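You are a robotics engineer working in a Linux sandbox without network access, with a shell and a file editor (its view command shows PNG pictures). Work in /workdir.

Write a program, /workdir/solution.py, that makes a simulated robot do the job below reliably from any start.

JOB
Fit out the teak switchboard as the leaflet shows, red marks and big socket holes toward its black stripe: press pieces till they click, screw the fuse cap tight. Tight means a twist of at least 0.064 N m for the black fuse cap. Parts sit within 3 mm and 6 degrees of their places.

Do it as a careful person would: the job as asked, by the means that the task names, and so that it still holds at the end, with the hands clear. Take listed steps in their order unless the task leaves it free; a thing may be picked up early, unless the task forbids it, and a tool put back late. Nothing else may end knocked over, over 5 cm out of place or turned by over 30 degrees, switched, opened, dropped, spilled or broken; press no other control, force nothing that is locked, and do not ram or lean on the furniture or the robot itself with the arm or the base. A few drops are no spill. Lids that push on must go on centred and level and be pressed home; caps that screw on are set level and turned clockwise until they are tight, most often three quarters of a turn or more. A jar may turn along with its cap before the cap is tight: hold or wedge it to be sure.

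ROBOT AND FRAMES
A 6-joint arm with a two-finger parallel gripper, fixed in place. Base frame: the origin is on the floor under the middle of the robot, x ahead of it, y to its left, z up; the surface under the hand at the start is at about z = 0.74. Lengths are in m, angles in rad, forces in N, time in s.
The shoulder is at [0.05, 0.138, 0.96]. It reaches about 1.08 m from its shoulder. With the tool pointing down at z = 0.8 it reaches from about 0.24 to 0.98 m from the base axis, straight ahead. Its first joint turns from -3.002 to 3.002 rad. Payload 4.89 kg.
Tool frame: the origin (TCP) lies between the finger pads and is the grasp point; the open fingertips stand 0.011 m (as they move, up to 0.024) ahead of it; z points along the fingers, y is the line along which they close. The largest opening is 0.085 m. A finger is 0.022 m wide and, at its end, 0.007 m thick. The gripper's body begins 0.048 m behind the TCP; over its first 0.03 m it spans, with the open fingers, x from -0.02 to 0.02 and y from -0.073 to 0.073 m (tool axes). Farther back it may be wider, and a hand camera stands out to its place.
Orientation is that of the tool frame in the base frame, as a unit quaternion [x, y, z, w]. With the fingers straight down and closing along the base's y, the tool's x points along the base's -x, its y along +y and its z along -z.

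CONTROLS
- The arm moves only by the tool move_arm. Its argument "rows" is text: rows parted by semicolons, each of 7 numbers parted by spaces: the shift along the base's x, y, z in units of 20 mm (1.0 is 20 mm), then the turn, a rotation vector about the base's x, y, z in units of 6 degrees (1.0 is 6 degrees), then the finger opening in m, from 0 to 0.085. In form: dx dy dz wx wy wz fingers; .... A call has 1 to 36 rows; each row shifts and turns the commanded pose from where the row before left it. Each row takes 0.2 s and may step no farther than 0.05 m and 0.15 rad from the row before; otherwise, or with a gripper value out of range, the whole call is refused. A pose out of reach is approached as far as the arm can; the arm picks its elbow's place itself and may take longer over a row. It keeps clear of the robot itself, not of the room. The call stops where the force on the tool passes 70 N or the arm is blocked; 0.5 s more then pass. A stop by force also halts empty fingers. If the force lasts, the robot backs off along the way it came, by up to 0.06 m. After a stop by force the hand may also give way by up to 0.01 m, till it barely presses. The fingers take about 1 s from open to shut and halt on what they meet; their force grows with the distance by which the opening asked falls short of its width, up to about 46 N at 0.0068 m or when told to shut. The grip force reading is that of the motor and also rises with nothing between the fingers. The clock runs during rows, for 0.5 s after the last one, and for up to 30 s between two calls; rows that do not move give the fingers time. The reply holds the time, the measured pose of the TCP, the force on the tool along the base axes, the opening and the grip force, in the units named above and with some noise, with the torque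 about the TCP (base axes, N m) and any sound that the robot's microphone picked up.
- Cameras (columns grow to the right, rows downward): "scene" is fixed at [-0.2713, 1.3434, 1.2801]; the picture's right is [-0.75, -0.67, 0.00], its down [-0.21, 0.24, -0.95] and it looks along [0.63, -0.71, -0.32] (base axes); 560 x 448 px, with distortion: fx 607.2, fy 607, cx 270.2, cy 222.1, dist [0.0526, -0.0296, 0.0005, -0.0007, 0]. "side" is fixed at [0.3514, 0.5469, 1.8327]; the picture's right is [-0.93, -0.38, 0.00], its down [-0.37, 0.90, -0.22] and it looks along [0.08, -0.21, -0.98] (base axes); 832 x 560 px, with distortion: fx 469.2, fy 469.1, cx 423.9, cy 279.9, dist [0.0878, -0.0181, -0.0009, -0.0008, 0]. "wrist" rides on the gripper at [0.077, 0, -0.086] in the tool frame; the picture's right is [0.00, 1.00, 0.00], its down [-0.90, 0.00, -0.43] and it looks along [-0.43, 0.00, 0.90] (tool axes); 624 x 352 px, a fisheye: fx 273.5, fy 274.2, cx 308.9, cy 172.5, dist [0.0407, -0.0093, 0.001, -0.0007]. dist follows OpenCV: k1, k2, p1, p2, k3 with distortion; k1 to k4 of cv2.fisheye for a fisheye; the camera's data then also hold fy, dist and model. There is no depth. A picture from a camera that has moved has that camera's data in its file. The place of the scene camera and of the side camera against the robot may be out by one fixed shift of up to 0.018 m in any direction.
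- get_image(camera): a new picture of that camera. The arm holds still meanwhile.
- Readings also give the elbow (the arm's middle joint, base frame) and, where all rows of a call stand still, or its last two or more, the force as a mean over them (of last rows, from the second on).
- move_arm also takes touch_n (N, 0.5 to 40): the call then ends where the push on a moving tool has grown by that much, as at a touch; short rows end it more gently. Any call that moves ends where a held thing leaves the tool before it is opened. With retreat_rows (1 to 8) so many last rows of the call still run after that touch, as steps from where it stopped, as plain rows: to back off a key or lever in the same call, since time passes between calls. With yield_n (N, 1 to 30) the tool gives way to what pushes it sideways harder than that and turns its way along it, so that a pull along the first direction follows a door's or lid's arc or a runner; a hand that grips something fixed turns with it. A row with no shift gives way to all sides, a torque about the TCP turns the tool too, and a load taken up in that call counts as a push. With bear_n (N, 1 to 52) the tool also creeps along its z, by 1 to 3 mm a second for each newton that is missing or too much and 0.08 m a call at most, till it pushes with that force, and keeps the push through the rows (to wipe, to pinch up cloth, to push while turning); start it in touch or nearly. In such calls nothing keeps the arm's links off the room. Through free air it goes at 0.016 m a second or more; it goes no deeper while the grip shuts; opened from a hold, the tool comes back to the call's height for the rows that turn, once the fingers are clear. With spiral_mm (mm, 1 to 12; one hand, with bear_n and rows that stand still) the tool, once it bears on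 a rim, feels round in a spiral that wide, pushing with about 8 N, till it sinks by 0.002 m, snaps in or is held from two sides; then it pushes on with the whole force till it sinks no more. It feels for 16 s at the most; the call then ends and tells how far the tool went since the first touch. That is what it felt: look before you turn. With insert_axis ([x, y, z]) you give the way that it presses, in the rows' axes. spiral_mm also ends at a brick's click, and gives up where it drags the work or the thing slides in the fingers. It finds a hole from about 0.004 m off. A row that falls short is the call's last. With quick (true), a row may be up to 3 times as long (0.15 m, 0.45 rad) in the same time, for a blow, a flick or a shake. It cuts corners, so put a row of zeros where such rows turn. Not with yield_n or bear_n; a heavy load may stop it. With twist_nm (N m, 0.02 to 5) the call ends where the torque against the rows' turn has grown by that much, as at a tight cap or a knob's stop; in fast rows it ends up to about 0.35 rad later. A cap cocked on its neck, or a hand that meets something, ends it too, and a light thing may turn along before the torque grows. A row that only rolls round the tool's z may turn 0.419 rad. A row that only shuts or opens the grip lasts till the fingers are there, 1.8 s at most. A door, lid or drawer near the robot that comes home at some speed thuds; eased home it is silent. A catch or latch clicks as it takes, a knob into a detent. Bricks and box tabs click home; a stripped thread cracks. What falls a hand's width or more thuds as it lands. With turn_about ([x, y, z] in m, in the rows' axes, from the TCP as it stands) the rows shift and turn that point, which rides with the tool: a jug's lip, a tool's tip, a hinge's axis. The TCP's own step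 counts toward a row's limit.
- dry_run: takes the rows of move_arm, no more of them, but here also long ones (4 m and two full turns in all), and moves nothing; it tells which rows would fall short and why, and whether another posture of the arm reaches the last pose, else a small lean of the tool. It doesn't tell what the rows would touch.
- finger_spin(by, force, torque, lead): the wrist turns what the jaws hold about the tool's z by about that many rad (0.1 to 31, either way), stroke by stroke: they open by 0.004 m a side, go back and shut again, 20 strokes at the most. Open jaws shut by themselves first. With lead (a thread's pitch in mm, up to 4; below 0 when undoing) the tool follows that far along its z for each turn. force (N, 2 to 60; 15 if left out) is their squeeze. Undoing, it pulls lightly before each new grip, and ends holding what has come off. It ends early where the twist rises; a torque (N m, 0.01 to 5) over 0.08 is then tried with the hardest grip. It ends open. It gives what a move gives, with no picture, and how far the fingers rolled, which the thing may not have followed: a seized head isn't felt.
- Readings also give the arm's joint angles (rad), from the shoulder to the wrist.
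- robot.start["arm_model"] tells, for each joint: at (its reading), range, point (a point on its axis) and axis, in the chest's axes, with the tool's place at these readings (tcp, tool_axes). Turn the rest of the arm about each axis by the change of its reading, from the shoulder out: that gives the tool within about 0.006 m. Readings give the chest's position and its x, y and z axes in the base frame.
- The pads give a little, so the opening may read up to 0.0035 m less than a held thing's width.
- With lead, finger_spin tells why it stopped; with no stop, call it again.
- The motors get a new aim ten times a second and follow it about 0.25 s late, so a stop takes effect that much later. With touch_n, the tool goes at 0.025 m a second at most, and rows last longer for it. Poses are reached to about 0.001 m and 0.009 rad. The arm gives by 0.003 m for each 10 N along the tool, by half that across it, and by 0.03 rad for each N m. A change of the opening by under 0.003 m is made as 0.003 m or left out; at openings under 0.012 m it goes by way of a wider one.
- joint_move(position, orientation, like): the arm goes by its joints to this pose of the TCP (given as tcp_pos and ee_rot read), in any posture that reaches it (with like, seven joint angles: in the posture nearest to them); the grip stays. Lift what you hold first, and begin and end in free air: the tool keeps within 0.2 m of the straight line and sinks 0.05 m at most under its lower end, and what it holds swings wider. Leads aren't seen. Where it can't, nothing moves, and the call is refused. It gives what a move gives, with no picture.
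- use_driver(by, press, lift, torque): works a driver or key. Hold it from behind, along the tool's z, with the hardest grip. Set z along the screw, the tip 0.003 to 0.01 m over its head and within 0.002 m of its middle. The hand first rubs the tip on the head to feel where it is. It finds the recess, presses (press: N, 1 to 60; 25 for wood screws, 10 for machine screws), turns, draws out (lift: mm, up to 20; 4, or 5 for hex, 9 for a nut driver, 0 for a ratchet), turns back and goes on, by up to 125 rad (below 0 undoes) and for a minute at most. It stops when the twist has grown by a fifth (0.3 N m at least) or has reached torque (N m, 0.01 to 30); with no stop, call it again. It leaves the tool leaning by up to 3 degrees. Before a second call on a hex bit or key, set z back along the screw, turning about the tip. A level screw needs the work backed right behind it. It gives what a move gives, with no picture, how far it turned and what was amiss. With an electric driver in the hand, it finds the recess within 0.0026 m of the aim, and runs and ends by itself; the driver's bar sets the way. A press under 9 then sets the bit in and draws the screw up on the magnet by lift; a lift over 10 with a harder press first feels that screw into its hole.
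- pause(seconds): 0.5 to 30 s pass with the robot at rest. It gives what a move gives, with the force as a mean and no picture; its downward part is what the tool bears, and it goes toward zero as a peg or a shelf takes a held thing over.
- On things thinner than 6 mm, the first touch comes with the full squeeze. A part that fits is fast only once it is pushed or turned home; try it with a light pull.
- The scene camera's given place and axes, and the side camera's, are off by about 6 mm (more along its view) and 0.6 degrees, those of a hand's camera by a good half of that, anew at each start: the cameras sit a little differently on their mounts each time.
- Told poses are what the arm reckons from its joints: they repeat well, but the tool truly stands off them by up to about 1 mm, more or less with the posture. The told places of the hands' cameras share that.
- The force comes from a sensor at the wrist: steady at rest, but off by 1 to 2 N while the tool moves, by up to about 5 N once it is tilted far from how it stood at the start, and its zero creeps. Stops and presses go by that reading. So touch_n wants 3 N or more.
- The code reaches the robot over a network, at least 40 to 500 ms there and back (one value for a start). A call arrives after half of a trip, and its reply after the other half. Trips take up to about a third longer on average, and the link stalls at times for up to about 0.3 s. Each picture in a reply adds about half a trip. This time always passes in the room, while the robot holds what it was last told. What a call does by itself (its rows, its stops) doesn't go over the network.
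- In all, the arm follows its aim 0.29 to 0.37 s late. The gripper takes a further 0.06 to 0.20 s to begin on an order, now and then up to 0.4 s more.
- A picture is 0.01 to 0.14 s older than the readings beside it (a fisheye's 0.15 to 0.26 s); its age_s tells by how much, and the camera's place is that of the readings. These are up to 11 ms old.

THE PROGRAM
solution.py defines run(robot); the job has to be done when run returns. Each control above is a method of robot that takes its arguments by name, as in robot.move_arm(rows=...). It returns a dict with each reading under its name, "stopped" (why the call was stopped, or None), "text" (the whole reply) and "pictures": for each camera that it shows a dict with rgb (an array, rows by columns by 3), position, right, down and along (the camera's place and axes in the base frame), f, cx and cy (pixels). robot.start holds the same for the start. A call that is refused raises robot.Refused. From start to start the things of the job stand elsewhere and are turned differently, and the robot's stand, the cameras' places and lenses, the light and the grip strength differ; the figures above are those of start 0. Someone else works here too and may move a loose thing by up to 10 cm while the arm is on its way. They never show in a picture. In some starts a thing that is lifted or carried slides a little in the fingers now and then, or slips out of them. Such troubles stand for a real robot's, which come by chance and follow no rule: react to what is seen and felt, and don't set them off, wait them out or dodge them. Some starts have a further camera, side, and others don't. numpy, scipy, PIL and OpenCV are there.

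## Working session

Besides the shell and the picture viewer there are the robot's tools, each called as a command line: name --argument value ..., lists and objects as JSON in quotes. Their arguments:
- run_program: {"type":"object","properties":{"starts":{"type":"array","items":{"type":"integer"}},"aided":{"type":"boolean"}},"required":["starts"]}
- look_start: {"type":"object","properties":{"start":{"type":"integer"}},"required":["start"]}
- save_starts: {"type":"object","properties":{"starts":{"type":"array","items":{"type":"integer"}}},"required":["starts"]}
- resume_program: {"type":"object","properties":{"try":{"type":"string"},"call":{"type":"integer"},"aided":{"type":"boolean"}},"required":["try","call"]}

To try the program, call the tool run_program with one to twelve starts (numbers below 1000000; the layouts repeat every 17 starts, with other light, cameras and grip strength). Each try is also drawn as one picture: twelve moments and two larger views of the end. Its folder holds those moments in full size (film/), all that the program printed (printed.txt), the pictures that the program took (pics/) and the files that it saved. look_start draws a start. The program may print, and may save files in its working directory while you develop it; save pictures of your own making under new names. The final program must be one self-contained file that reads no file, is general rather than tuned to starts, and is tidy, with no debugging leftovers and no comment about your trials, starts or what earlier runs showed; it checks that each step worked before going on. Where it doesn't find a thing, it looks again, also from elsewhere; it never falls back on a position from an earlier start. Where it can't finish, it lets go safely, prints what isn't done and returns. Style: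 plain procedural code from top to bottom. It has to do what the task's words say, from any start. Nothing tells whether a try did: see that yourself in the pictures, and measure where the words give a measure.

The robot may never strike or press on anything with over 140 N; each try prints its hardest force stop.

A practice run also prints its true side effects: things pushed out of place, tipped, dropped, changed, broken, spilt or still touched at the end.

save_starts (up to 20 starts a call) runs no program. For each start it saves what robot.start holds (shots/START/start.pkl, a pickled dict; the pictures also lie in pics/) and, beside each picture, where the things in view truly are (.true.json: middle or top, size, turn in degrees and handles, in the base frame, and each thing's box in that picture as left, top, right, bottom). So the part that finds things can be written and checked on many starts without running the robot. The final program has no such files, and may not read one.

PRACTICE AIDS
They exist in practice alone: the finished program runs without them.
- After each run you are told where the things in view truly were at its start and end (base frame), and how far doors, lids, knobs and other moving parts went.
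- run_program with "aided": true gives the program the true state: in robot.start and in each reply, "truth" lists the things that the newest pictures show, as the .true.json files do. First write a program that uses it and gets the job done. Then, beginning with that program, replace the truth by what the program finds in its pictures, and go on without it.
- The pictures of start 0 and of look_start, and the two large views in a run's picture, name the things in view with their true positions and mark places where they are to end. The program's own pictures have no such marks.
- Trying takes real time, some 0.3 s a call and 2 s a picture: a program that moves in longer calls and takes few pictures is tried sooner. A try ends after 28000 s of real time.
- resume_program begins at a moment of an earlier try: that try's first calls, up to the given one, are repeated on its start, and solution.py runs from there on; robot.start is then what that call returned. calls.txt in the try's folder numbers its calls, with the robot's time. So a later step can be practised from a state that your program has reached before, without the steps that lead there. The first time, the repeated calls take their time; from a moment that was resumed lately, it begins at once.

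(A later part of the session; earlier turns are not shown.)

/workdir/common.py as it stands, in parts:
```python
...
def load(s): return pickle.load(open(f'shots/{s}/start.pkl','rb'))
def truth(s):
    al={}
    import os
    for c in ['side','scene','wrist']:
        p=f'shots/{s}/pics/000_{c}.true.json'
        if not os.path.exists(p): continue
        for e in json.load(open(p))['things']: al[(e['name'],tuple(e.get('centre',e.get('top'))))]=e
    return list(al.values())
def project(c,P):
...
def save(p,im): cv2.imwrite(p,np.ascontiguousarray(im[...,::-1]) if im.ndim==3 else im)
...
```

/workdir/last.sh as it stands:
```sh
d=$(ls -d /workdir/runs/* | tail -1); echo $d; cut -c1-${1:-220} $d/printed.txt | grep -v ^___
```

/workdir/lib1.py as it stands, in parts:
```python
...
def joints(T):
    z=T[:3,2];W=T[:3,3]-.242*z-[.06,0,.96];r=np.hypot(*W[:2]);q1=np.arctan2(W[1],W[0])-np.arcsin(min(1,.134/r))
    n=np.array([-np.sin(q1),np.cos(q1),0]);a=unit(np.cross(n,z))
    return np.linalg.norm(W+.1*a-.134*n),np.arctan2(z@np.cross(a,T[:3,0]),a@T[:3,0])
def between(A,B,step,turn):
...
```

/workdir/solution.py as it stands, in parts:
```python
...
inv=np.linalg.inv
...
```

```bash
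sh /workdir/last.sh
```

```text
/workdir/runs/006_start0
at 4.5 [ 0.6  0.5 -0.7] [-0.  -0.  -0.1] F [-0.1, 0.0, 0.5] 0.0624 0.0  
('socket module', [0.643, 0.335, 0.805], -90.0, 0, [0.789, 0.821])
above 2.5 0 14.7 [ 2.6  0.1 23.9] [-0.2 -0.  -0.2] F [0.3, -0.4, 0.2] 0.0452 45.5  
   in 17.2 [ 2.3  0.4 19.8] [-0.  -0.2 -0.2] F [0.7, 0.1, 0.9] 0.0452 45.8 TOUCH 
above 1.5 0 19.9 [ 2.1  0.1 23.6] [-0.2 -0.  -0.2] F [0.6, 0.0, -0.6] 0.0452 45.7  
   in 23.1 [ 0.6 -0.5 12. ] [-0.1  0.2 -0. ] F [0.5, 3.8, 0.8] 0.0452 45.2  
above -1.5 0 25.8 [-1.4  0.3 23.6] [-0.2 -0.  -0.2] F [0.4, -0.5, 0.0] 0.0452 46.2  
   in 28.8 [-0.2  0.4 11.6] [-0.2 -0.3 -0.2] F [0.0, -3.2, 1.0] 0.0452 45.5  
above 0 1.5 31.5 [-0.3  1.5 23.2] [-0.2 -0.  -0.2] F [0.1, 0.0, -0.8] 0.0452 45.5  
   in 34.1 [-0.3  1.9 19.8] [ 0.2  0.1 -0.2] F [0.1, -0.1, 0.7] 0.0452 45.7 TOUCH 
above 0 -1.5 36.9 [-0.1 -1.9 23.5] [ 0.2  0.1 -0.2] F [0.8, 0.2, -1.0] 0.0452 45.8  
   in 39.9 [ 0.1 -0.5 11.6] [ 0.3 -0.  -0.2] F [3.0, -0.3, 1.0] 0.0449 46.0  
above 0 0 42.6 [-0.   0.3 23.6] [ 0.2  0.1 -0.2] F [-0.8, 0.0, -0.3] 0.0449 45.3  
   in 47.4 [-0.3  0.1  1. ] [ 0.2 -0.  -0.2] F [-0.4, -0.5, 7.3] 0.0449 45.5  
('socket module', [0.643, 0.335, 0.782], -90.0, 0, [0.766, 0.798])
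ptouch 59.4 [ 0.  -0.   1.5] [-0.2  0.  -0.2] F [0.2, -0.4, 0.9] 0.0356 0.0 TOUCH 
press 61.0 [ 0.1 -0.2  1.4] [-0.1 -0.1 -0.2] F [-0.5, -0.5, 6.7] 0.036 0.5  
press 62.6 [ 0.1 -0.3  1.3] [-0.1 -0.1 -0.1] F [-2.2, -1.4, 13.2] 0.036 2.5  
press 64.1 [ 0.1 -0.6  1.1] [-0.1 -0.1 -0.1] F [-3.7, -1.7, 19.6] 0.0368 3.6  
press 65.9 [ 0.  -0.6  0.7] [-0.1 -0.2 -0. ] F [-3.1, -0.8, 25.9] 0.0368 4.2  
press 68.1 [ 0.  -0.2  0.7] [-0.1 -0.2 -0. ] F [-6.8, -2.6, 32.6] 0.0356 11.0  
press 69.8 [-0.2  0.   0. ] [-0.1 -0.1 -0. ] F [-8.7, -3.6, 36.8] 0.0356 11.6  {'heard': 'snap'}
press 71.4 [-0.2 -0.   0. ] [-0.1 -0.2 -0. ] F [-10.1, -4.3, 43.2] 0.0356 11.5  
press 73.0 [-0.1 -0.1 -0.1] [-0.  -0.2 -0. ] F [-10.6, -4.5, 49.3] 0.036 13.0  
('socket module', [0.643, 0.335, 0.781], -90.0, 0, [0.765, 0.797])
(np.float64(0.6214928116027748), np.float64(-0.22735348410464498)) (np.float64(0.5146906515874001), np.float64(-1.378803604657597))
('rocker switch module', [0.553, 0.057, 0.752], -161.0, 83, [0.738, 0.766])
at 85.2 [ 0.1  0.4 -0.5] [ 0.1  0.1 -0.1] F [0.8, -1.1, 0.0] 0.0605 0.1  
shut 88.2 [ 0.1  0.3 -0.5] [ 0.1  0.1 -0.1] F [0.9, -0.9, 0.0] 0.0449 46.4  
[-0.014, 0.841, 0.0, 1.417, 1.417, 1.834, -0.227]
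('rocker switch module', [0.643, 0.373, 0.808], -90.0, 1, [0.79, 0.825])
above 2.5 0 98.8 [ 2.6 -0.2 23.8] [-0.2 -0.1  0. ] F [0.0, 0.4, -0.2] 0.0449 45.9  
   in 101.6 [ 2.6  0.2 19.2] [-0.2  0.1  0.1] F [-0.2, -0.3, 0.6] 0.0449 45.8 TOUCH 
above 1.5 0 104.4 [ 1.2  0.1 23.6] [-0.2  0.   0. ] F [0.5, -0.3, -0.7] 0.0449 46.1  
   in 107.2 [ 0.2  0.  12.9] [-0.   0.5  0.2] F [0.4, 4.1, 2.9] 0.0449 46.1  
above -1.5 0 110.0 [-1.4  0.2 23. ] [-0.2  0.1  0.1] F [0.3, -0.8, -0.8] 0.0449 46.1  
   in 112.8 [-0.   0.5 12.5] [-0.2 -0.2 -0. ] F [-0.9, -4.1, 1.8] 0.0449 45.7  
above 0 1.5 115.5 [-0.2  1.5 23.5] [-0.2  0.1  0.1] F [-0.2, -0.4, 0.0] 0.0449 45.7  
   in 118.2 [ 0.5  0.1 16.9] [-0.2 -0.1  0.1] F [-0.7, -0.1, -0.1] 0.0449 46.3 TOUCH 
above 0 -1.5 121.0 [ 0.  -2.5 24.2] [-0.1  0.   0.1] F [0.2, -0.4, -0.4] 0.0449 45.9  
   in 123.5 [ 0. -2. 19.] [-0.4  0.3  0. ] F [0.3, -0.7, 0.3] 0.0449 45.7 TOUCH 
above 0 0 126.3 [ 0.1 -0.8 23.9] [-0.4  0.3  0. ] F [-0.1, 0.3, -1.2] 0.0449 46.1  
   in 130.7 [0.1 0.1 6. ] [-0.5  0.4  0.1] F [0.5, 0.6, -0.5] 0.0449 45.9 TOUCH 
('rocker switch module', [0.643, 0.373, 0.79], -90.0, 0, [0.772, 0.807])
ptouch 143.0 [-0.1 -0.2  6.7] [ 0.6 -0.4 -0.2] F [0.1, 0.5, 1.3] 0.0356 0.4 TOUCH 
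press 144.5 [-0.2 -0.2  6.6] [ 0.6 -0.4 -0.2] F [-1.0, -0.2, 7.2] 0.0356 0.1  
press 146.2 [0.  0.  5.9] [ 0.6 -0.4 -0.3] F [-2.2, -0.3, 11.7] 0.036 1.9  
press 147.7 [-0.2 -0.2  4.2] [ 0.6 -0.4 -0.3] F [-3.2, -0.8, 14.9] 0.0364 3.3  
press 149.3 [-0.2 -0.3  4.1] [ 0.6 -0.4 -0.3] F [-4.2, -1.6, 19.6] 0.0368 4.2  
press 151.8 [ 0.1 -0.6 -0.2] [ 0.  -0.3 -0.3] F [-0.2, -1.5, 15.2] 0.0364 1.8  {'heard': 'snap'}
press 153.4 [ 0.1 -1.  -0.4] [ 0.2 -0.3 -0.3] F [-1.1, -1.6, 21.8] 0.0364 3.0  
press 155.8 [ 0.1 -1.3  0.2] [ 0.2 -0.2 -0.3] F [-2.6, -2.8, 29.5] 0.0341 5.2  
press 157.3 [ 0.1 -1.   0. ] [ 0.1 -0.2 -0.3] F [-4.0, -3.7, 34.3] 0.0345 6.8  
('rocker switch module', [0.643, 0.373, 0.783], -90.0, 0, [0.765, 0.801])
```

```bash
cd /workdir
cat > c1.py <<'EOF'
from common import *
import os
from scipy.spatial.transform import Rotation as Rot
np.set_printoptions(suppress=True,linewidth=200,precision=2)
D={};ims=[];rel=[]
for s in sorted(map(int,os.listdir('shots'))):
    st=load(s);c=st['pictures']['wrist'];T=truth(s)
    f=[e for e in T if 'cartr' in e['name']][0];Rb=Rot.from_euler('z',f['yaw'],degrees=True).as_matrix();b=np.array(f['centre'])+Rb@[.27,.13,.029]
    L=np.log(cv2.GaussianBlur(c['rgb'].astype(np.float32),(0,0),.7)+4)
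    rg=L[...,0]-L[...,1];gb=L[...,1]-L[...,2];wood=(rg>.1)&(gb>.08)&(L[...,1]>3.8);w=np.median(L[wood],0)
    D.setdefault('wood',[]).append([w[0]-w[1],w[1]-w[2],w[1]])
    def add(k,p):
        u,v=project(c,p).round().astype(int)
        if 80<u<540 and 3<v<200: l=L[v,u];D.setdefault(k,[]).append([l[0]-l[1]-w[0]+w[1],l[1]-l[2]-w[1]+w[2],l[1]-w[1],l[0]-l[1],l[1]-l[2]])
    for x in(-.08,0,.08): add('plate',b+Rb@[x,0,0]);add('teak',b+Rb@[x,-.092,0]);add('stripe',b+Rb@[x,.1,0])
    add('block',b+Rb@[-.27,-.143,-.033]);add('block',b+Rb@[-.258,-.13,-.033])
    for e in T:
        p=np.array(e['centre']);R=Rot.from_euler('z',e['yaw'],degrees=True).as_matrix();rel.append(Rb.T@(p-b))
        if e['tilt']>80: add('white',p+R@[-.008,0,.013]);add('dark',p+R@[.008,0,.009])
        elif 'socket' in e['name']: add('white',p+[0,0,.016])
        elif 'regul' in e['name']: add('grey',p+R@[.018,.016,.011]);add('grey',p+R@[-.018,.016,.011])
        elif 'frame' in e['name'] and e['tilt']==0: add('beige',p+R@[.03,.032,.0035]);add('beige',p+R@[0,-.032,.0035])
    ims.append(cv2.resize(c['rgb'],(312,176),interpolation=cv2.INTER_AREA))
    D.setdefault('az',[]).append([np.degrees(np.arctan2(b[1],b[0])-np.arctan2(st['tcp_pos'][1],st['tcp_pos'][0])),np.hypot(b[0],b[1]),np.degrees(np.arctan2(b[1],b[0]))])
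for k,v in D.items(): print(k,len(v),*np.percentile(v,[2,50,98],axis=0).T)
print(np.min(rel,0),np.max(rel,0))
save('tmp/a.png',np.vstack([np.hstack(ims[i:i+5]) for i in range(0,30,5)]))
EOF
python3 c1.py
```

```text
wood 33 [0.16 0.22 0.26] [0.19 0.26 0.33] [4.55 4.78 5.04]
plate 21 [-0.23 -0.23 -0.21] [-0.28 -0.27 -0.26] [-0.04  0.05  0.13] [-0.04 -0.01  0.01] [-0.07 -0.02  0.03]
teak 40 [-0.17  0.05  0.09] [-0.25  0.01  0.06] [-0.2   0.05  0.19] [0.05 0.25 0.3 ] [0.05 0.25 0.31]
white 187 [-0.25 -0.2  -0.12] [-0.31 -0.24 -0.17] [0.23 0.69 0.84] [-0.02  0.01  0.1 ] [-0.02  0.    0.08]
dark 162 [-0.24 -0.21 -0.14] [-0.29 -0.26 -0.2 ] [-0.63 -0.37  0.21] [-0.05  0.01  0.09] [-0.07 -0.01  0.09]
az 33 [-39.21  15.31  43.81] [0.65 0.73 0.83] [-48.54  25.64  34.68]
block 16 [-0.07 -0.04 -0.03] [0.03 0.07 0.1 ] [0.34 0.48 0.58] [0.11 0.17 0.23] [0.27 0.32 0.37]
grey 26 [-0.24 -0.22 -0.19] [-0.29 -0.28 -0.25] [0.09 0.36 0.66] [-0.03  0.    0.06] [-0.07 -0.03  0.06]
stripe 9 [-0.17 -0.09  0.03] [-0.21 -0.14 -0.02] [-0.84 -0.6  -0.07] [0.05 0.12 0.25] [0.01 0.09 0.28]
beige 6 [-0.18 -0.15 -0.12] [-0.12 -0.05 -0.01] [0.58 0.63 0.67] [0.   0.05 0.11] [0.14 0.21 0.24]
[-0.33 -0.2  -0.03] [ 0.56  0.23 -0.02]
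```

View /workdir/tmp/a.png

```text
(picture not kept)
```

```bash
cd /workdir; df -h . | tail -1; mkdir -p src; cat > src/1_models.py <<'EOF'
"""Fit out the teak switchboard in the order of its leaflet.

Everything is found with the wrist camera, by fitting simple solid models to its
pictures. Poses are 4 x 4 matrices in the base frame; lengths are in metres and
angles in degrees unless a name or comment says otherwise.
"""
import itertools

import cv2
import numpy as np
from numpy.linalg import inv, norm
from scipy.optimize import least_squares
from scipy.spatial.transform import Rotation

MM = 0.001


# ---------------------------------------------------------------- geometry

def pose(at=(0, 0, 0), axes="Z", angles=0.0):
    matrix = np.eye(4)
    matrix[:3, 3] = at
    if np.any(angles):
        matrix[:3, :3] = Rotation.from_euler(axes, angles, degrees=True).as_matrix()
    return matrix


def shift(x=0.0, y=0.0, z=0.0):
    return pose((x, y, z))


def turn(axes, angles):
    return pose(axes=axes, angles=angles)


def raised(place, height):
    return shift(z=height) @ place


def twist(vector):
    """The pose for a shift followed by a rotation vector in radians."""
    matrix = pose(vector[:3])
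    matrix[:3, :3] = Rotation.from_rotvec(vector[3:]).as_matrix()
    return matrix


def apply(place, points):
    return np.asarray(points) @ place[:3, :3].T + place[:3, 3]


def rotation_between(start, end):
    return Rotation.from_matrix(end[:3, :3] @ start[:3, :3].T).as_rotvec(degrees=True)


def apart(first, second):
    return norm(first[:3, 3] - second[:3, 3])


def heading(vector):
    return np.degrees(np.arctan2(vector[1], vector[0]))


def tilt(place):
    return np.degrees(np.arccos(np.clip(place[2, 2], -1, 1)))


def box(colour, centre, size):
    """A solid, from measures in millimetres."""
    return {"colour": colour, "round": False,
            "centre": np.array(centre) * MM, "half": np.array(size) * MM / 2}


def cylinder(colour, centre, diameter, height):
    return {**box(colour, centre, (diameter, diameter, height)), "round": True}


def bounds(shape):
    """Centre and half size of the box round a list of solids."""
    low = np.min([solid["centre"] - solid["half"] for solid in shape], axis=0)
    high = np.max([solid["centre"] + solid["half"] for solid in shape], axis=0)
    return (low + high) / 2, (high - low) / 2


def cast(shape, place, eye, points):
    """For each solid, the share of the way from the eye to each point at which it is hit."""
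    eye = apply(inv(place), eye)
    rays = apply(inv(place), points) - eye + 1e-12
    hits = []
    for solid in shape:
        start, half = eye - solid["centre"], solid["half"]
        first, second = (-half - start) / rays, (half - start) / rays
        near, far = np.minimum(first, second).max(-1), np.maximum(first, second).min(-1)
        if solid["round"]:
            a, b = (rays[..., :2] ** 2).sum(-1), rays[..., :2] @ start[:2]
            root = np.sqrt(np.maximum(b * b - a * (start[:2] @ start[:2] - half[0] ** 2), 0))
            near, far = np.maximum(near, (-b - root) / a), np.minimum(far, (root - b) / a)
        hits.append(np.where((far > near) & (near > 0), near, np.inf))
    return np.array(hits)


def distance_to(shape, place, points):
    """Signed distance from each point to the nearest solid of a shape."""
    local = apply(inv(place), points)
    nearest = np.full(local.shape[:-1], np.inf)
    for solid in shape:
        offset = np.abs(local - solid["centre"])
        if solid["round"]:
            offset[..., 0], offset[..., 1] = np.hypot(offset[..., 0], offset[..., 1]), 0
        over = offset - solid["half"]
        outside = norm(np.maximum(over, 0), axis=-1)
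        nearest = np.minimum(nearest, outside + np.minimum(over.max(-1), 0))
    return nearest


# ---------------------------------------------------------------- the kit

# The rows of the leaflet from left to right, with their distance from the board's middle.
# The board's x runs along the rows and its y points to the black stripe.
ROWS = {43: ("lamp", "holder", "rocker", "socket", "rocker", "socket"),
        -43: ("rocker", "rocker", "rocker", "rocker", "regulator", "bell", "blank")}
WIDE = ("socket", "regulator")
NARROW = ("rocker", "blank", "bell", "holder", "lamp")
BOARD_HEIGHT = 0.045
ROUGH_TABLE_HEIGHT = 0.74


def list_wells():
    """Kind of module, x, y and pitch in millimetres for each well of the board."""
    wells = []
    for y, kinds in ROWS.items():
        x = -100
        for kind in kinds:
            pitch = 50 if kind in WIDE else 25
            wells.append((kind, x + pitch / 2, y, pitch))
            x += pitch
    return wells


# A module's origin lies under its head; its y points to its red mark or its big hole.
NARROW_BODY = [box("light", (0, 0, 6), (24.2, 45, 12)), box("dark", (0, 0, -10), (19.8, 38, 20))]
WIDE_BODY = [box("light", (0, 0, 6), (49.2, 45, 12)), box("dark", (0, 0, -10), (44.8, 38, 20))]
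PLATE = [box("plate", (0, 0, -0.1), (237, 171, 0.1))] + [
    box("shade", (x, y, 0), (pitch - 3.8, 39.2, 0.1)) for _, x, y, pitch in list_wells()]
SHAPES = {
    "narrow": NARROW_BODY,
    "wide": WIDE_BODY,
    "blank": NARROW_BODY,
    "rocker": NARROW_BODY + [box("light", (0, 0, 13.5), (18, 34, 3))],
    "bell": NARROW_BODY + [box("blue", (0, 0, 13.7), (18, 34, 3.4))],
    "lamp": NARROW_BODY + [box("red", (0, 0, 13.5), (18, 32, 3))],
    "holder": NARROW_BODY + [cylinder("brass", (0, 0, 15.5), 12, 7)],
    "socket": WIDE_BODY,
    "regulator": WIDE_BODY + [cylinder("plate", (0, 0, 17.5), 6, 11)],
    "knob": [cylinder("light", (0, 0, 8), 29.5, 16)],
    "cap": [cylinder("dark", (0, 0, 11.5), 19.8, 23)],
    "fuse": [cylinder("light", (0, 0, 16), 6, 32)],
    "frame": [box("beige", (0, side * 32.25, 3.5), (234, 17.5, 7)) for side in (-1, 1)]
    + [box("beige", (side * 109, 0, 3.5), (16, 47, 7)) for side in (-1, 1)],
    "block": [box("beige", (0, 0, 6), (44, 44, 12))],
    "board": [box("wood", (0, 7, -22.7), (254, 212, 45)), box("shade", (0, 100, 0), (200, 12, 0.1))]
    + PLATE,
    "leaflet": [box("paper", (0, 152, -1), (424, 304, 2))],
}
EOF
cat > src/2_arm.py <<'EOF'


# ---------------------------------------------------------------- the arm

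# The robot, its last reply, the measured and the commanded tool pose, the commanded
# opening, the arm's measures and the camera's mount.
bot = {}


def connect(robot):
    start = robot.start
    model = start["arm_model"]
    points = np.array(model["point"]) + start["chest position"]
    across = np.array(model["axis"][1])
    picture = start["pictures"]["wrist"]
    bot.clear()
    bot.update(robot=robot, grip=0.085, heard="", base=points[0],
               side=(points[6] - points[0]) @ across,
               span=sum(norm(np.cross(points[b] - points[a], across)) for a, b in ((1, 3), (3, 4))),
               wrist=abs((points[6] - points[5]) @ model["axis"][5]),
               hand=(np.array(model["tcp"]) - model["point"][5]) @ model["axis"][6])
    take_reply(start)
    bot["aim"] = bot["tool"].copy()
    bot["told mount"] = bot["mount"] = inv(bot["tool"]) @ told_camera(picture)


def take_reply(reply):
    tool = pose(reply["tcp_pos"])
    tool[:3, :3] = Rotation.from_quat(reply["ee_rot"]).as_matrix()
    bot.update(reply=reply, tool=tool, heard=bot["heard"] + " " + str(reply.get("heard", "")))
    return reply


def fingertip(opening):
    """How far the fingertips stand ahead of the TCP."""
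    return np.sqrt(0.0575 ** 2 - (opening / 2 - 0.0057) ** 2) - 0.0334


def hand_shape(opening):
    """The fingers, the gripper's body and the camera as solids in the tool frame."""
    tip, half = fingertip(opening) / MM, opening / 2 / MM
    solids = []
    for side in (-1, 1):
        solids += [box("dark", (0, side * (half + 3.5), tip - 19), (22, 7, 38)),
                   box("dark", (0, side * (half + 10), tip - 24), (16, 6, 36)),
                   box("dark", (0, side * (half + 14), tip - 52), (30, 32, 22)),
                   box("dark", (0, side * (half * 0.2 + 38), -75), (39, half * 0.4 + 38, 44))]
    return solids + [box("dark", (0, 0, -74), (30, 60, 52)),
                     cylinder("dark", (0, 0, -170), 78, 140),
                     box("dark", (-42, 0, -100), (22, 34, 36)),
                     box("dark", (64, 0, -101), (54, 28, 30))]


def posture(tool):
    """For a tool pose: the arm's stretch (1 is straight), the sine of the wrist's bend,
    the last joint's angle, and points along the wrist's housings."""
    along = tool[:3, 2]
    wrist = tool[:3, 3] - bot["hand"] * along - bot["base"]
    swing = np.arctan2(wrist[1], wrist[0]) - np.arcsin(min(1, bot["side"] / norm(wrist[:2])))
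    across = np.array([-np.sin(swing), np.cos(swing), 0])
    axis = np.cross(across, along)
    bend = norm(axis)
    axis /= bend
    knuckle = wrist + bot["wrist"] * axis
    forearm = knuckle - bot["side"] * across
    roll = np.degrees(np.arctan2(-axis @ tool[:3, 1], axis @ tool[:3, 0]))
    housings = np.array([wrist, knuckle, (knuckle + forearm) / 2, forearm]) + bot["base"]
    return norm(forearm) / bot["span"], bend, roll, housings


def reachable(tool):
    stretch, bend, roll, _ = posture(tool)
    return 0.27 < stretch < 0.99 and bend > 0.4 and abs(roll) < 166


def way_between(start, end, count):
    """Poses along a straight line that keep the last joint between its two end angles."""
    normal = np.cross(start[:3, 2], end[:3, 2])
    lean = normal / (norm(normal) + 1e-12) * np.arctan2(norm(normal), start[:3, 2] @ end[:3, 2])
    rolls = posture(start)[2], posture(end)[2]
    way = []
    for share in np.linspace(0, 1, count + 1)[1:]:
        tool = twist([0, 0, 0, *(share * lean)]) @ start
        tool[:3, 3] = start[:3, 3] + share * (end[:3, 3] - start[:3, 3])
        way.append(tool @ turn("Z", np.interp(share, (0, 1), rolls) - posture(tool)[2]))
    return way


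def send(way, rest=1, **options):
    """Command a list of poses and some rows at rest; keep track of the commanded pose."""
    start, rows = bot["aim"].copy(), []
    for tool in way:
        step = np.round((tool[:3, 3] - bot["aim"][:3, 3]) / 0.02, 2)
        spin = np.round(rotation_between(bot["aim"], tool) / 6, 2)
        bot["aim"][:3, 3] += step * 0.02
        bot["aim"][:3, :3] = (twist([0, 0, 0, *np.radians(spin * 6)]) @ bot["aim"])[:3, :3]
        rows.append([*step, *spin, bot["grip"]])
    rows += [[0] * 6 + [bot["grip"]]] * rest
    for first in range(0, len(rows), 36):
        text = ";".join(" ".join(f"{value:.4f}" for value in row) for row in rows[first:first + 36])
        if take_reply(bot["robot"].move_arm(rows=text, **options))["stopped"]:
            line = bot["aim"][:3, 3] - start[:3, 3]
            share = (bot["tool"][:3, 3] - start[:3, 3]) @ line / (line @ line + 1e-12)
            bot["aim"][:3, 3] = start[:3, 3] + share * line
            break
    return bot["reply"]["stopped"]


def slide(goal, step=0.035, rest=1, **options):
    """Go straight toward a pose; returns why the move was stopped, or None."""
    coarse = [bot["aim"]] + way_between(bot["aim"], goal, 6)
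    swing = 6 * max(norm(rotation_between(a, b)) for a, b in zip(coarse, coarse[1:]))
    count = int(max(apart(bot["aim"], goal) / step, swing / 7.2)) + 1
    return send(way_between(bot["aim"], goal, count), rest, **options)


def trim_aim():
    """With the hand in free air, bring the tracked command in line with the measured pose."""
    offset = bot["tool"][:3, 3] - bot["aim"][:3, 3]
    spin = rotation_between(bot["aim"], bot["tool"])
    astray = norm(offset) > 1.6 * MM or norm(spin) > 0.8
    gain = 1.0 if astray else 0.2
    position = bot["aim"][:3, 3] + gain * offset
    bot["aim"] = twist([0, 0, 0, *np.radians(gain * spin)]) @ bot["aim"]
    bot["aim"][:3, 3] = position
    return astray


def move(goal, step=0.035):
    """Go straight to a pose through free air."""
    for _ in range(3):
        stopped = slide(goal, step)
        astray = trim_aim()
        if stopped:
            raise RuntimeError(stopped)
        if not astray:
            return
    raise RuntimeError("the arm does not reach its aim")


def set_grip(opening):
    bot["grip"] = float(np.clip(opening, 0, 0.085))
    send([], rest=4)
EOF
cat > src/3_vision.py <<'EOF'


# ---------------------------------------------------------------- pictures

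# What is known of the bench: the board's pose, the table's frame and the things on it.
# A thing is a dict of its kind and its pose.
bench = {}


def told_camera(picture):
    camera = pose(picture["position"])
    camera[:3, :3] = np.transpose([picture["right"], picture["down"], picture["along"]])
    return camera


def take_view():
    picture = bot["robot"].get_image(camera="wrist")["pictures"]["wrist"]
    tool = told_camera(picture) @ inv(bot["told mount"])
    tool[:3, 3] = bot["tool"][:3, 3]
    return make_view(picture, tool, bot["reply"]["width"])


def make_view(picture, tool, opening):
    """A picture with the hand's pose and with each pixel's colour relative to the table's
    wood: its warmth (0 is grey, 1 is wood), its yellowness and its log brightness."""
    rgb = np.asarray(picture["rgb"], np.float32)
    red, green, blue = cv2.split(np.log(cv2.GaussianBlur(rgb, (0, 0), 0.7) + 4))
    wood = (red - green > 0.11) & (green - blue > 0.1) & (green > 3.7)
    warm, yellow = red - blue, 2 * green - red - blue
    usual = [np.median(layer[wood]) if wood.sum() > 2000 else default
             for layer, default in ((warm, 0.48), (yellow, 0.04), (green, 4.8))]
    weight = wood.astype(np.float32)
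    light = cv2.blur(weight * (green - usual[2]), (121, 121)) / (cv2.blur(weight, (121, 121)) + 0.1)
    tones = cv2.merge([warm / usual[0], yellow - usual[1], green - usual[2] - light])
    return {"lens": picture, "tool": tool, "opening": opening, "tones": tones,
            "sharp": 255 * (rgb / 255) ** 1.4}


def eye_of(view):
    return (view["tool"] @ bot["mount"])[:3, 3]


def project(view, points):
    lens = view["lens"]
    x, y, z = np.moveaxis(apply(inv(view["tool"] @ bot["mount"]), points), -1, 0)
    radius = np.hypot(x, y) + 1e-12
    angle = np.arctan2(radius, z)
    scale = angle * np.polyval([*lens["dist"][::-1], 1], angle ** 2) / radius
    return np.stack([lens["cx"] + lens["f"] * x * scale, lens["cy"] + lens["fy"] * y * scale], -1)


def sample(image, pixels, method=cv2.INTER_LINEAR):
    grid = pixels.astype(np.float32).reshape(len(pixels), -1, 2)
    return cv2.remap(image, grid, None, method).reshape(*pixels.shape[:-1], 3)


def in_sight(view, points, things=()):
    """Which points lie in the picture, hidden neither by the hand nor by the given things."""
    height, width = view["tones"].shape[:2]
    offset = np.abs(project(view, points) - (width / 2, height / 2))
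    seen = (offset[..., 1] < height / 2 - 4) & (norm(offset, axis=-1) < width / 2 - 15)
    fingers = [{**solid, "half": solid["half"] + (1.5 * MM, 0.5 * MM, 0.5 * MM)}
               for solid in hand_shape(view["opening"])[:-3]]
    screens = [(fingers, view["tool"])] + [(hull(thing), thing["pose"]) for thing in things]
    for shape, place in screens:
        seen &= cast(shape, place, eye_of(view), points).min(0) > 0.995
    return seen


def hull(thing):
    """The solids that make a thing's bulk."""
    return [solid for solid in SHAPES[thing["kind"]] if solid["half"].min() > 0.2 * MM]


def likeness(colour, tones):
    """From -1 to 1, how much pixels look like a colour of the models."""
    warm, yellow, bright = np.moveaxis(tones, -1, 0)
    grey = (0.62 - np.abs(warm)) / 0.25
    tests = {"light": (grey, 0.35 + bright / 0.7),
             "dark": (np.maximum(grey, (-0.7 - bright) / 0.3), 0.45 - bright / 0.5),
             "plate": (grey, (bright + 0.55) / 0.25, (0.65 - bright) / 0.2),
             "paper": (grey, (bright + 0.5) / 0.4),
             "shade": ((-0.25 - bright) / 0.2,),
             "wood": (-grey, (0.3 - bright) / 0.12),
             "beige": ((bright - 0.2) / 0.15, (yellow - 0.01) / 0.05, (warm - 0.2) / 0.2),
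             "red": ((-0.22 - yellow) / 0.15, (warm - 0.6) / 0.3),
             "blue": ((-0.6 - warm) / 0.4,),
             "brass": ((warm - 1.0) / 0.5, (yellow - 0.1) / 0.15)}[colour]
    return np.clip(np.min(tests, axis=0), -1, 1).astype(np.float32)


def level_grid(centre, cells, pitch):
    steps = np.arange(-cells, cells + 1) * pitch
    x, y = np.meshgrid(steps, steps, indexing="ij")
    return np.stack([x, y, 0 * x], -1) + centre


def match(view, shape, guesses, reach, pitch=1.2 * MM, things=()):
    """Slide a shape's silhouette over the picture, level and by up to reach, from each of
    some guessed poses. Returns the matching area, its share of the silhouette and the pose."""
    centre, half = bounds(shape)
    middle = np.mean([apply(guess, centre) for guess in guesses], axis=0)
    cells, extra = int(1.25 * norm(half) / pitch) + 2, int(reach / pitch) + 1
    grid = level_grid(middle, cells + extra, pitch)
    tones, seen = sample(view["tones"], project(view, grid)), in_sight(view, grid, things)
    colours = np.array([solid["colour"] for solid in shape])
    maps = {colour: likeness(colour, tones) * seen for colour in sorted(set(colours))}
    results = []
    for guess in guesses:
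        hits = cast(shape, guess, eye_of(view), grid[extra:-extra, extra:-extra])
        covered, painted = np.isfinite(hits.min(0)), colours[hits.argmin(0)]
        score = sum(cv2.matchTemplate(layer, np.float32(covered & (painted == colour)), cv2.TM_CCORR)
                    for colour, layer in maps.items())
        i, j = np.unravel_index(score.argmax(), score.shape)
        results.append((score[i, j] * pitch ** 2, score[i, j] / max(covered.sum(), 1),
                        shift((i - extra) * pitch, (j - extra) * pitch) @ guess))
    return max(results, key=lambda result: result[0])


def outline(shape, place, eye):
    """Points and directions along those edges of a shape that it does not hide itself."""
    points, directions = [], []
    local_eye = apply(inv(place), eye)
    for solid in shape:
        centre, half = solid["centre"], solid["half"]
        if solid["round"]:
            angles = np.linspace(0, 2 * np.pi, 12 + int(half[0] / MM * 1.5), endpoint=False)
            spokes = np.stack([np.cos(angles), np.sin(angles), 0 * angles], -1)
            toward = local_eye - centre
            spread = np.degrees(np.arccos(min(1, half[0] / norm(toward[:2]))))
            lines = [(2, apply(turn("Z", heading(toward) + side * spread), (half[0], 0, 0)))
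                     for side in (-1, 1)]
            for side in (-1, 1):
                points.append(centre + half[0] * spokes + (0, 0, side * half[2]))
                directions.append(np.cross((0, 0, 1), spokes))
        else:
            lines = [(axis, np.roll((0, a, b), axis) * half)
                     for axis in range(3) for a in (-1, 1) for b in (-1, 1)]
        for axis, middle in lines:
            if half[axis] > 2 * MM and (half[2] > 0.2 * MM or middle[2] > 0):
                steps = np.linspace(-1, 1, int(2.4 * np.sqrt(half[axis] / MM))) * (half[axis] - 2 * MM)
                points.append(centre + middle + np.outer(steps, np.eye(3)[axis]))
                directions.append(np.tile(np.eye(3)[axis], (len(steps), 1)))
    points = apply(place, np.vstack(points))
    shown = cast(shape, place, eye, points).min(0) > 0.998
    return points[shown], (np.vstack(directions) @ place[:3, :3].T)[shown]


def find_edges(view, shape, place, reach, things=()):
    """Look for each visible model edge within reach pixels. Returns the model's points, how
    their pixels move across the edge as they shift, and the misfits (nan where none is found)."""
    points, directions = outline(shape, place, eye_of(view))
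    seen = in_sight(view, points, things)
    points, directions = points[seen], directions[seen]
    if not len(points):
        return points, points, np.zeros(0)
    pixels = project(view, points)
    motion = np.stack([project(view, points + 1e-5 * axis) - pixels for axis in np.eye(3)], -1) / 1e-5
    along = np.einsum("nij,nj->ni", motion, directions)
    along /= norm(along, axis=1, keepdims=True) + 1e-9
    across = along[:, ::-1] * (1, -1)
    steps = np.arange(-reach - 1, reach + 1.1, 0.5)
    line = pixels[:, None] + steps[:, None] * across[:, None]
    profile = np.mean([sample(view["sharp"], line + side * along[:, None], cv2.INTER_CUBIC)
                       for side in (-1.2, 0, 1.2)], axis=0)
    slope = norm(profile[:, 2:] - profile[:, :-2], axis=-1)
    before, peak, after = slope[:, :-2], slope[:, 1:-1], slope[:, 2:]
    offsets = steps[2:-2] + 0.25 * (before - after) / np.minimum(before - 2 * peak + after, -1e-6)
    merit = ((peak >= before) & (peak > after) & (peak > 7)) * np.sqrt(peak)
    merit = merit * np.exp(-0.5 * (steps[2:-2] / reach) ** 2)
    misfit = np.where(merit.max(1) > 0, offsets[np.arange(len(points)), merit.argmax(1)], np.nan)
    return points, np.einsum("ni,nij->nj", across, motion), misfit


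def refine(views, shape, guess, play, axes=np.eye(4), reaches=(4, 3, 2, 1.5), things=()):
    """Fit a shape's edges to the pictures. play is how far the guess may be out along and
    about the given axes, in mm and degrees. Returns the pose and the share of edges found."""
    frame = axes.copy()
    frame[:3, 3] = apply(guess, bounds(shape)[0])
    stiffness = np.diag(1 / np.r_[np.multiply(play[:3], MM), np.radians(play[3:])] ** 2)
    change, place, support = np.zeros(6), guess, 0.0
    for reach in reaches:
        found = [find_edges(view, shape, place, reach, things) for view in views]
        points, pull, misfit = (np.concatenate(part) for part in zip(*found))
        good = np.isfinite(misfit)
        if good.sum() < 8:
            return guess, 0.0
        pull = pull[good] @ frame[:3, :3]
        slopes = np.hstack([pull, np.cross(apply(inv(frame), points[good]) - change[:3], pull)])
        step = np.zeros(6)
        for _ in range(6):
            weighted = slopes.T / (1 + ((misfit[good] - slopes @ step) / (0.35 * reach)) ** 2)
            step = np.linalg.solve(weighted @ slopes + stiffness,
                                   weighted @ misfit[good] - stiffness @ change)
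        change += step
        place = frame @ twist(change) @ inv(frame) @ guess
        support = np.sum(np.abs(misfit[good] - slopes @ step) < 0.8) / len(misfit)
    return place, support


def viewpoint(target, distance, bearing, slant):
    """The tool pose from which the camera looks at a point, slanting toward a bearing."""
    camera = pose(target, "ZYZ", (bearing, 180 - slant, 90)) @ shift(z=-distance)
    return camera @ inv(bot["mount"])
EOF
cat > src/4_find.py <<'EOF'


# ---------------------------------------------------------------- finding things

def find_board():
    """Look round from high up until the board shows; returns its rough pose."""
    ahead = heading(bot["tool"][:3, 3])
    move(raised(bot["aim"], max(0, ROUGH_TABLE_HEIGHT + 0.36 - bot["aim"][2, 3])))
    for bearing in ahead + np.array([0, 30, -30, -60, 60, 90, -90]):
        spot = apply(turn("Z", bearing), (0.7, 0, ROUGH_TABLE_HEIGHT + BOARD_HEIGHT))
        move(viewpoint(spot, 0.48, bearing, 28))
        view = take_view()
        guesses = [pose(spot, "Z", angle) for angle in range(0, 360, 6)]
        _, share, place = match(view, SHAPES["board"], guesses, 0.4, 4 * MM)
        if share > 0.4:
            move(viewpoint(place[:3, 3], 0.33, heading(place[:3, 3]), 22))
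            view = take_view()
            guesses = [place @ turn("Z", flip + angle) for flip in (0, 180) for angle in range(-9, 10)]
            _, share, place = match(view, SHAPES["board"], guesses, 0.04, 2 * MM)
            if share > 0.5:
                return place
    raise RuntimeError("the switchboard is nowhere to be seen")


def calibrate(rough):
    """See the board from several sides, to learn both its pose and the camera's true mount."""
    sights = []
    for side, slant, distance in ((0, 8, 0.24), (85, 25, 0.2), (125, 10, 0.2), (0, 42, 0.2),
                                  (-85, 25, 0.2), (-115, 10, 0.2)):
        tool = viewpoint(rough[:3, 3], distance, heading(rough[:3, 3]) - 10 + side, slant)
        if not reachable(tool):
            continue
        move(tool)
        view = take_view()
        place = match(view, SHAPES["board"], [rough], 0.014, MM)[2]
        place, support = refine([view], PLATE, place, (5, 5, 5, 1, 1, 2), reaches=(3, 3, 2, 2, 1.5))
        if support > 0.6:
            points = find_edges(view, PLATE, place, 1.5)[0]
            sights.append((view, apply(inv(place), points), project(view, points)))
    if len(sights) < 3:
        raise RuntimeError("the switchboard's wells cannot be made out")

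    def misfit(change):
        bot["mount"] = bot["told mount"] @ twist(change[:6])
        bench["board"] = rough @ twist([*change[6:9], 0, 0, change[9]])
        return np.concatenate([(project(view, apply(bench["board"], points)) - pixels).ravel()
                               for view, points, pixels in sights])

    misfit(least_squares(misfit, np.zeros(10), x_scale=MM, loss="soft_l1").x)
    bench["table"] = raised(bench["board"], -BOARD_HEIGHT)
    bench["things"] = [{"kind": "board", "pose": bench["board"]}]
EOF
cat > dbg.py <<'EOF'


# ---- development hooks
import pickle as _pk
np.set_printoptions(suppress=True, linewidth=200, precision=2)
_log = []
_make_view = make_view
def make_view(picture, tool, opening):
    _log.append({"lens": {k: v for k, v in picture.items() if k != "rgb"}, "tool": tool, "opening": opening,
                 "mount": bot["mount"], "truth": bot.get("truth"), "bench": _pk.loads(_pk.dumps(bench)),
                 "arm": {k: bot[k] for k in ("base", "side", "span", "wrist", "hand", "told mount")},
                 "who": [f.name for f in __import__("traceback").extract_stack()[-6:-2]], "t": bot["reply"]["time_s"]})
    _pk.dump(_log, open("views.pkl", "wb"))
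    view = _make_view(picture, tool, opening); view["n"] = len(_log) - 1
    return view
EOF
cat > e1.py <<'EOF'
def run(robot):
    connect(robot)
    _m=match;_r=refine
    def m(*a,**k):
        r=_m(*a,**k);print('match',round(r[1],2),end='; ');return r
    def rf(*a,**k):
        r=_r(*a,**k);print('ref',round(r[1],2),end='; ');return r
    globals().update(match=m,refine=rf)
    calibrate(find_board())
    B=bench['board'];E=inv(bot['told mount'])@bot['mount']
    print('\nboard',B[:3,3]*1e3,round(heading(B[:3,0]),2),'mount',E[:3,3]*1e3,rotation_between(np.eye(4),E))
    move(raised(bot['aim'],.1))
    for x in (-.33,-.15,.03,.2,.35,.5):
        t=viewpoint(apply(bench['table'],(x,0,0)),.36,heading(B[:3,1]),18)
        if reachable(t): move(t);take_view()
        else: print('unreach',x,posture(t)[:3])
    print('_'*1500)
EOF
cat src/[1-4]*.py dbg.py e1.py > solution.py; sed -i "s/print('_'\*1500)/pass/" solution.py
```

```text
/dev/vda        252G  1.6G   80G   2% /
```

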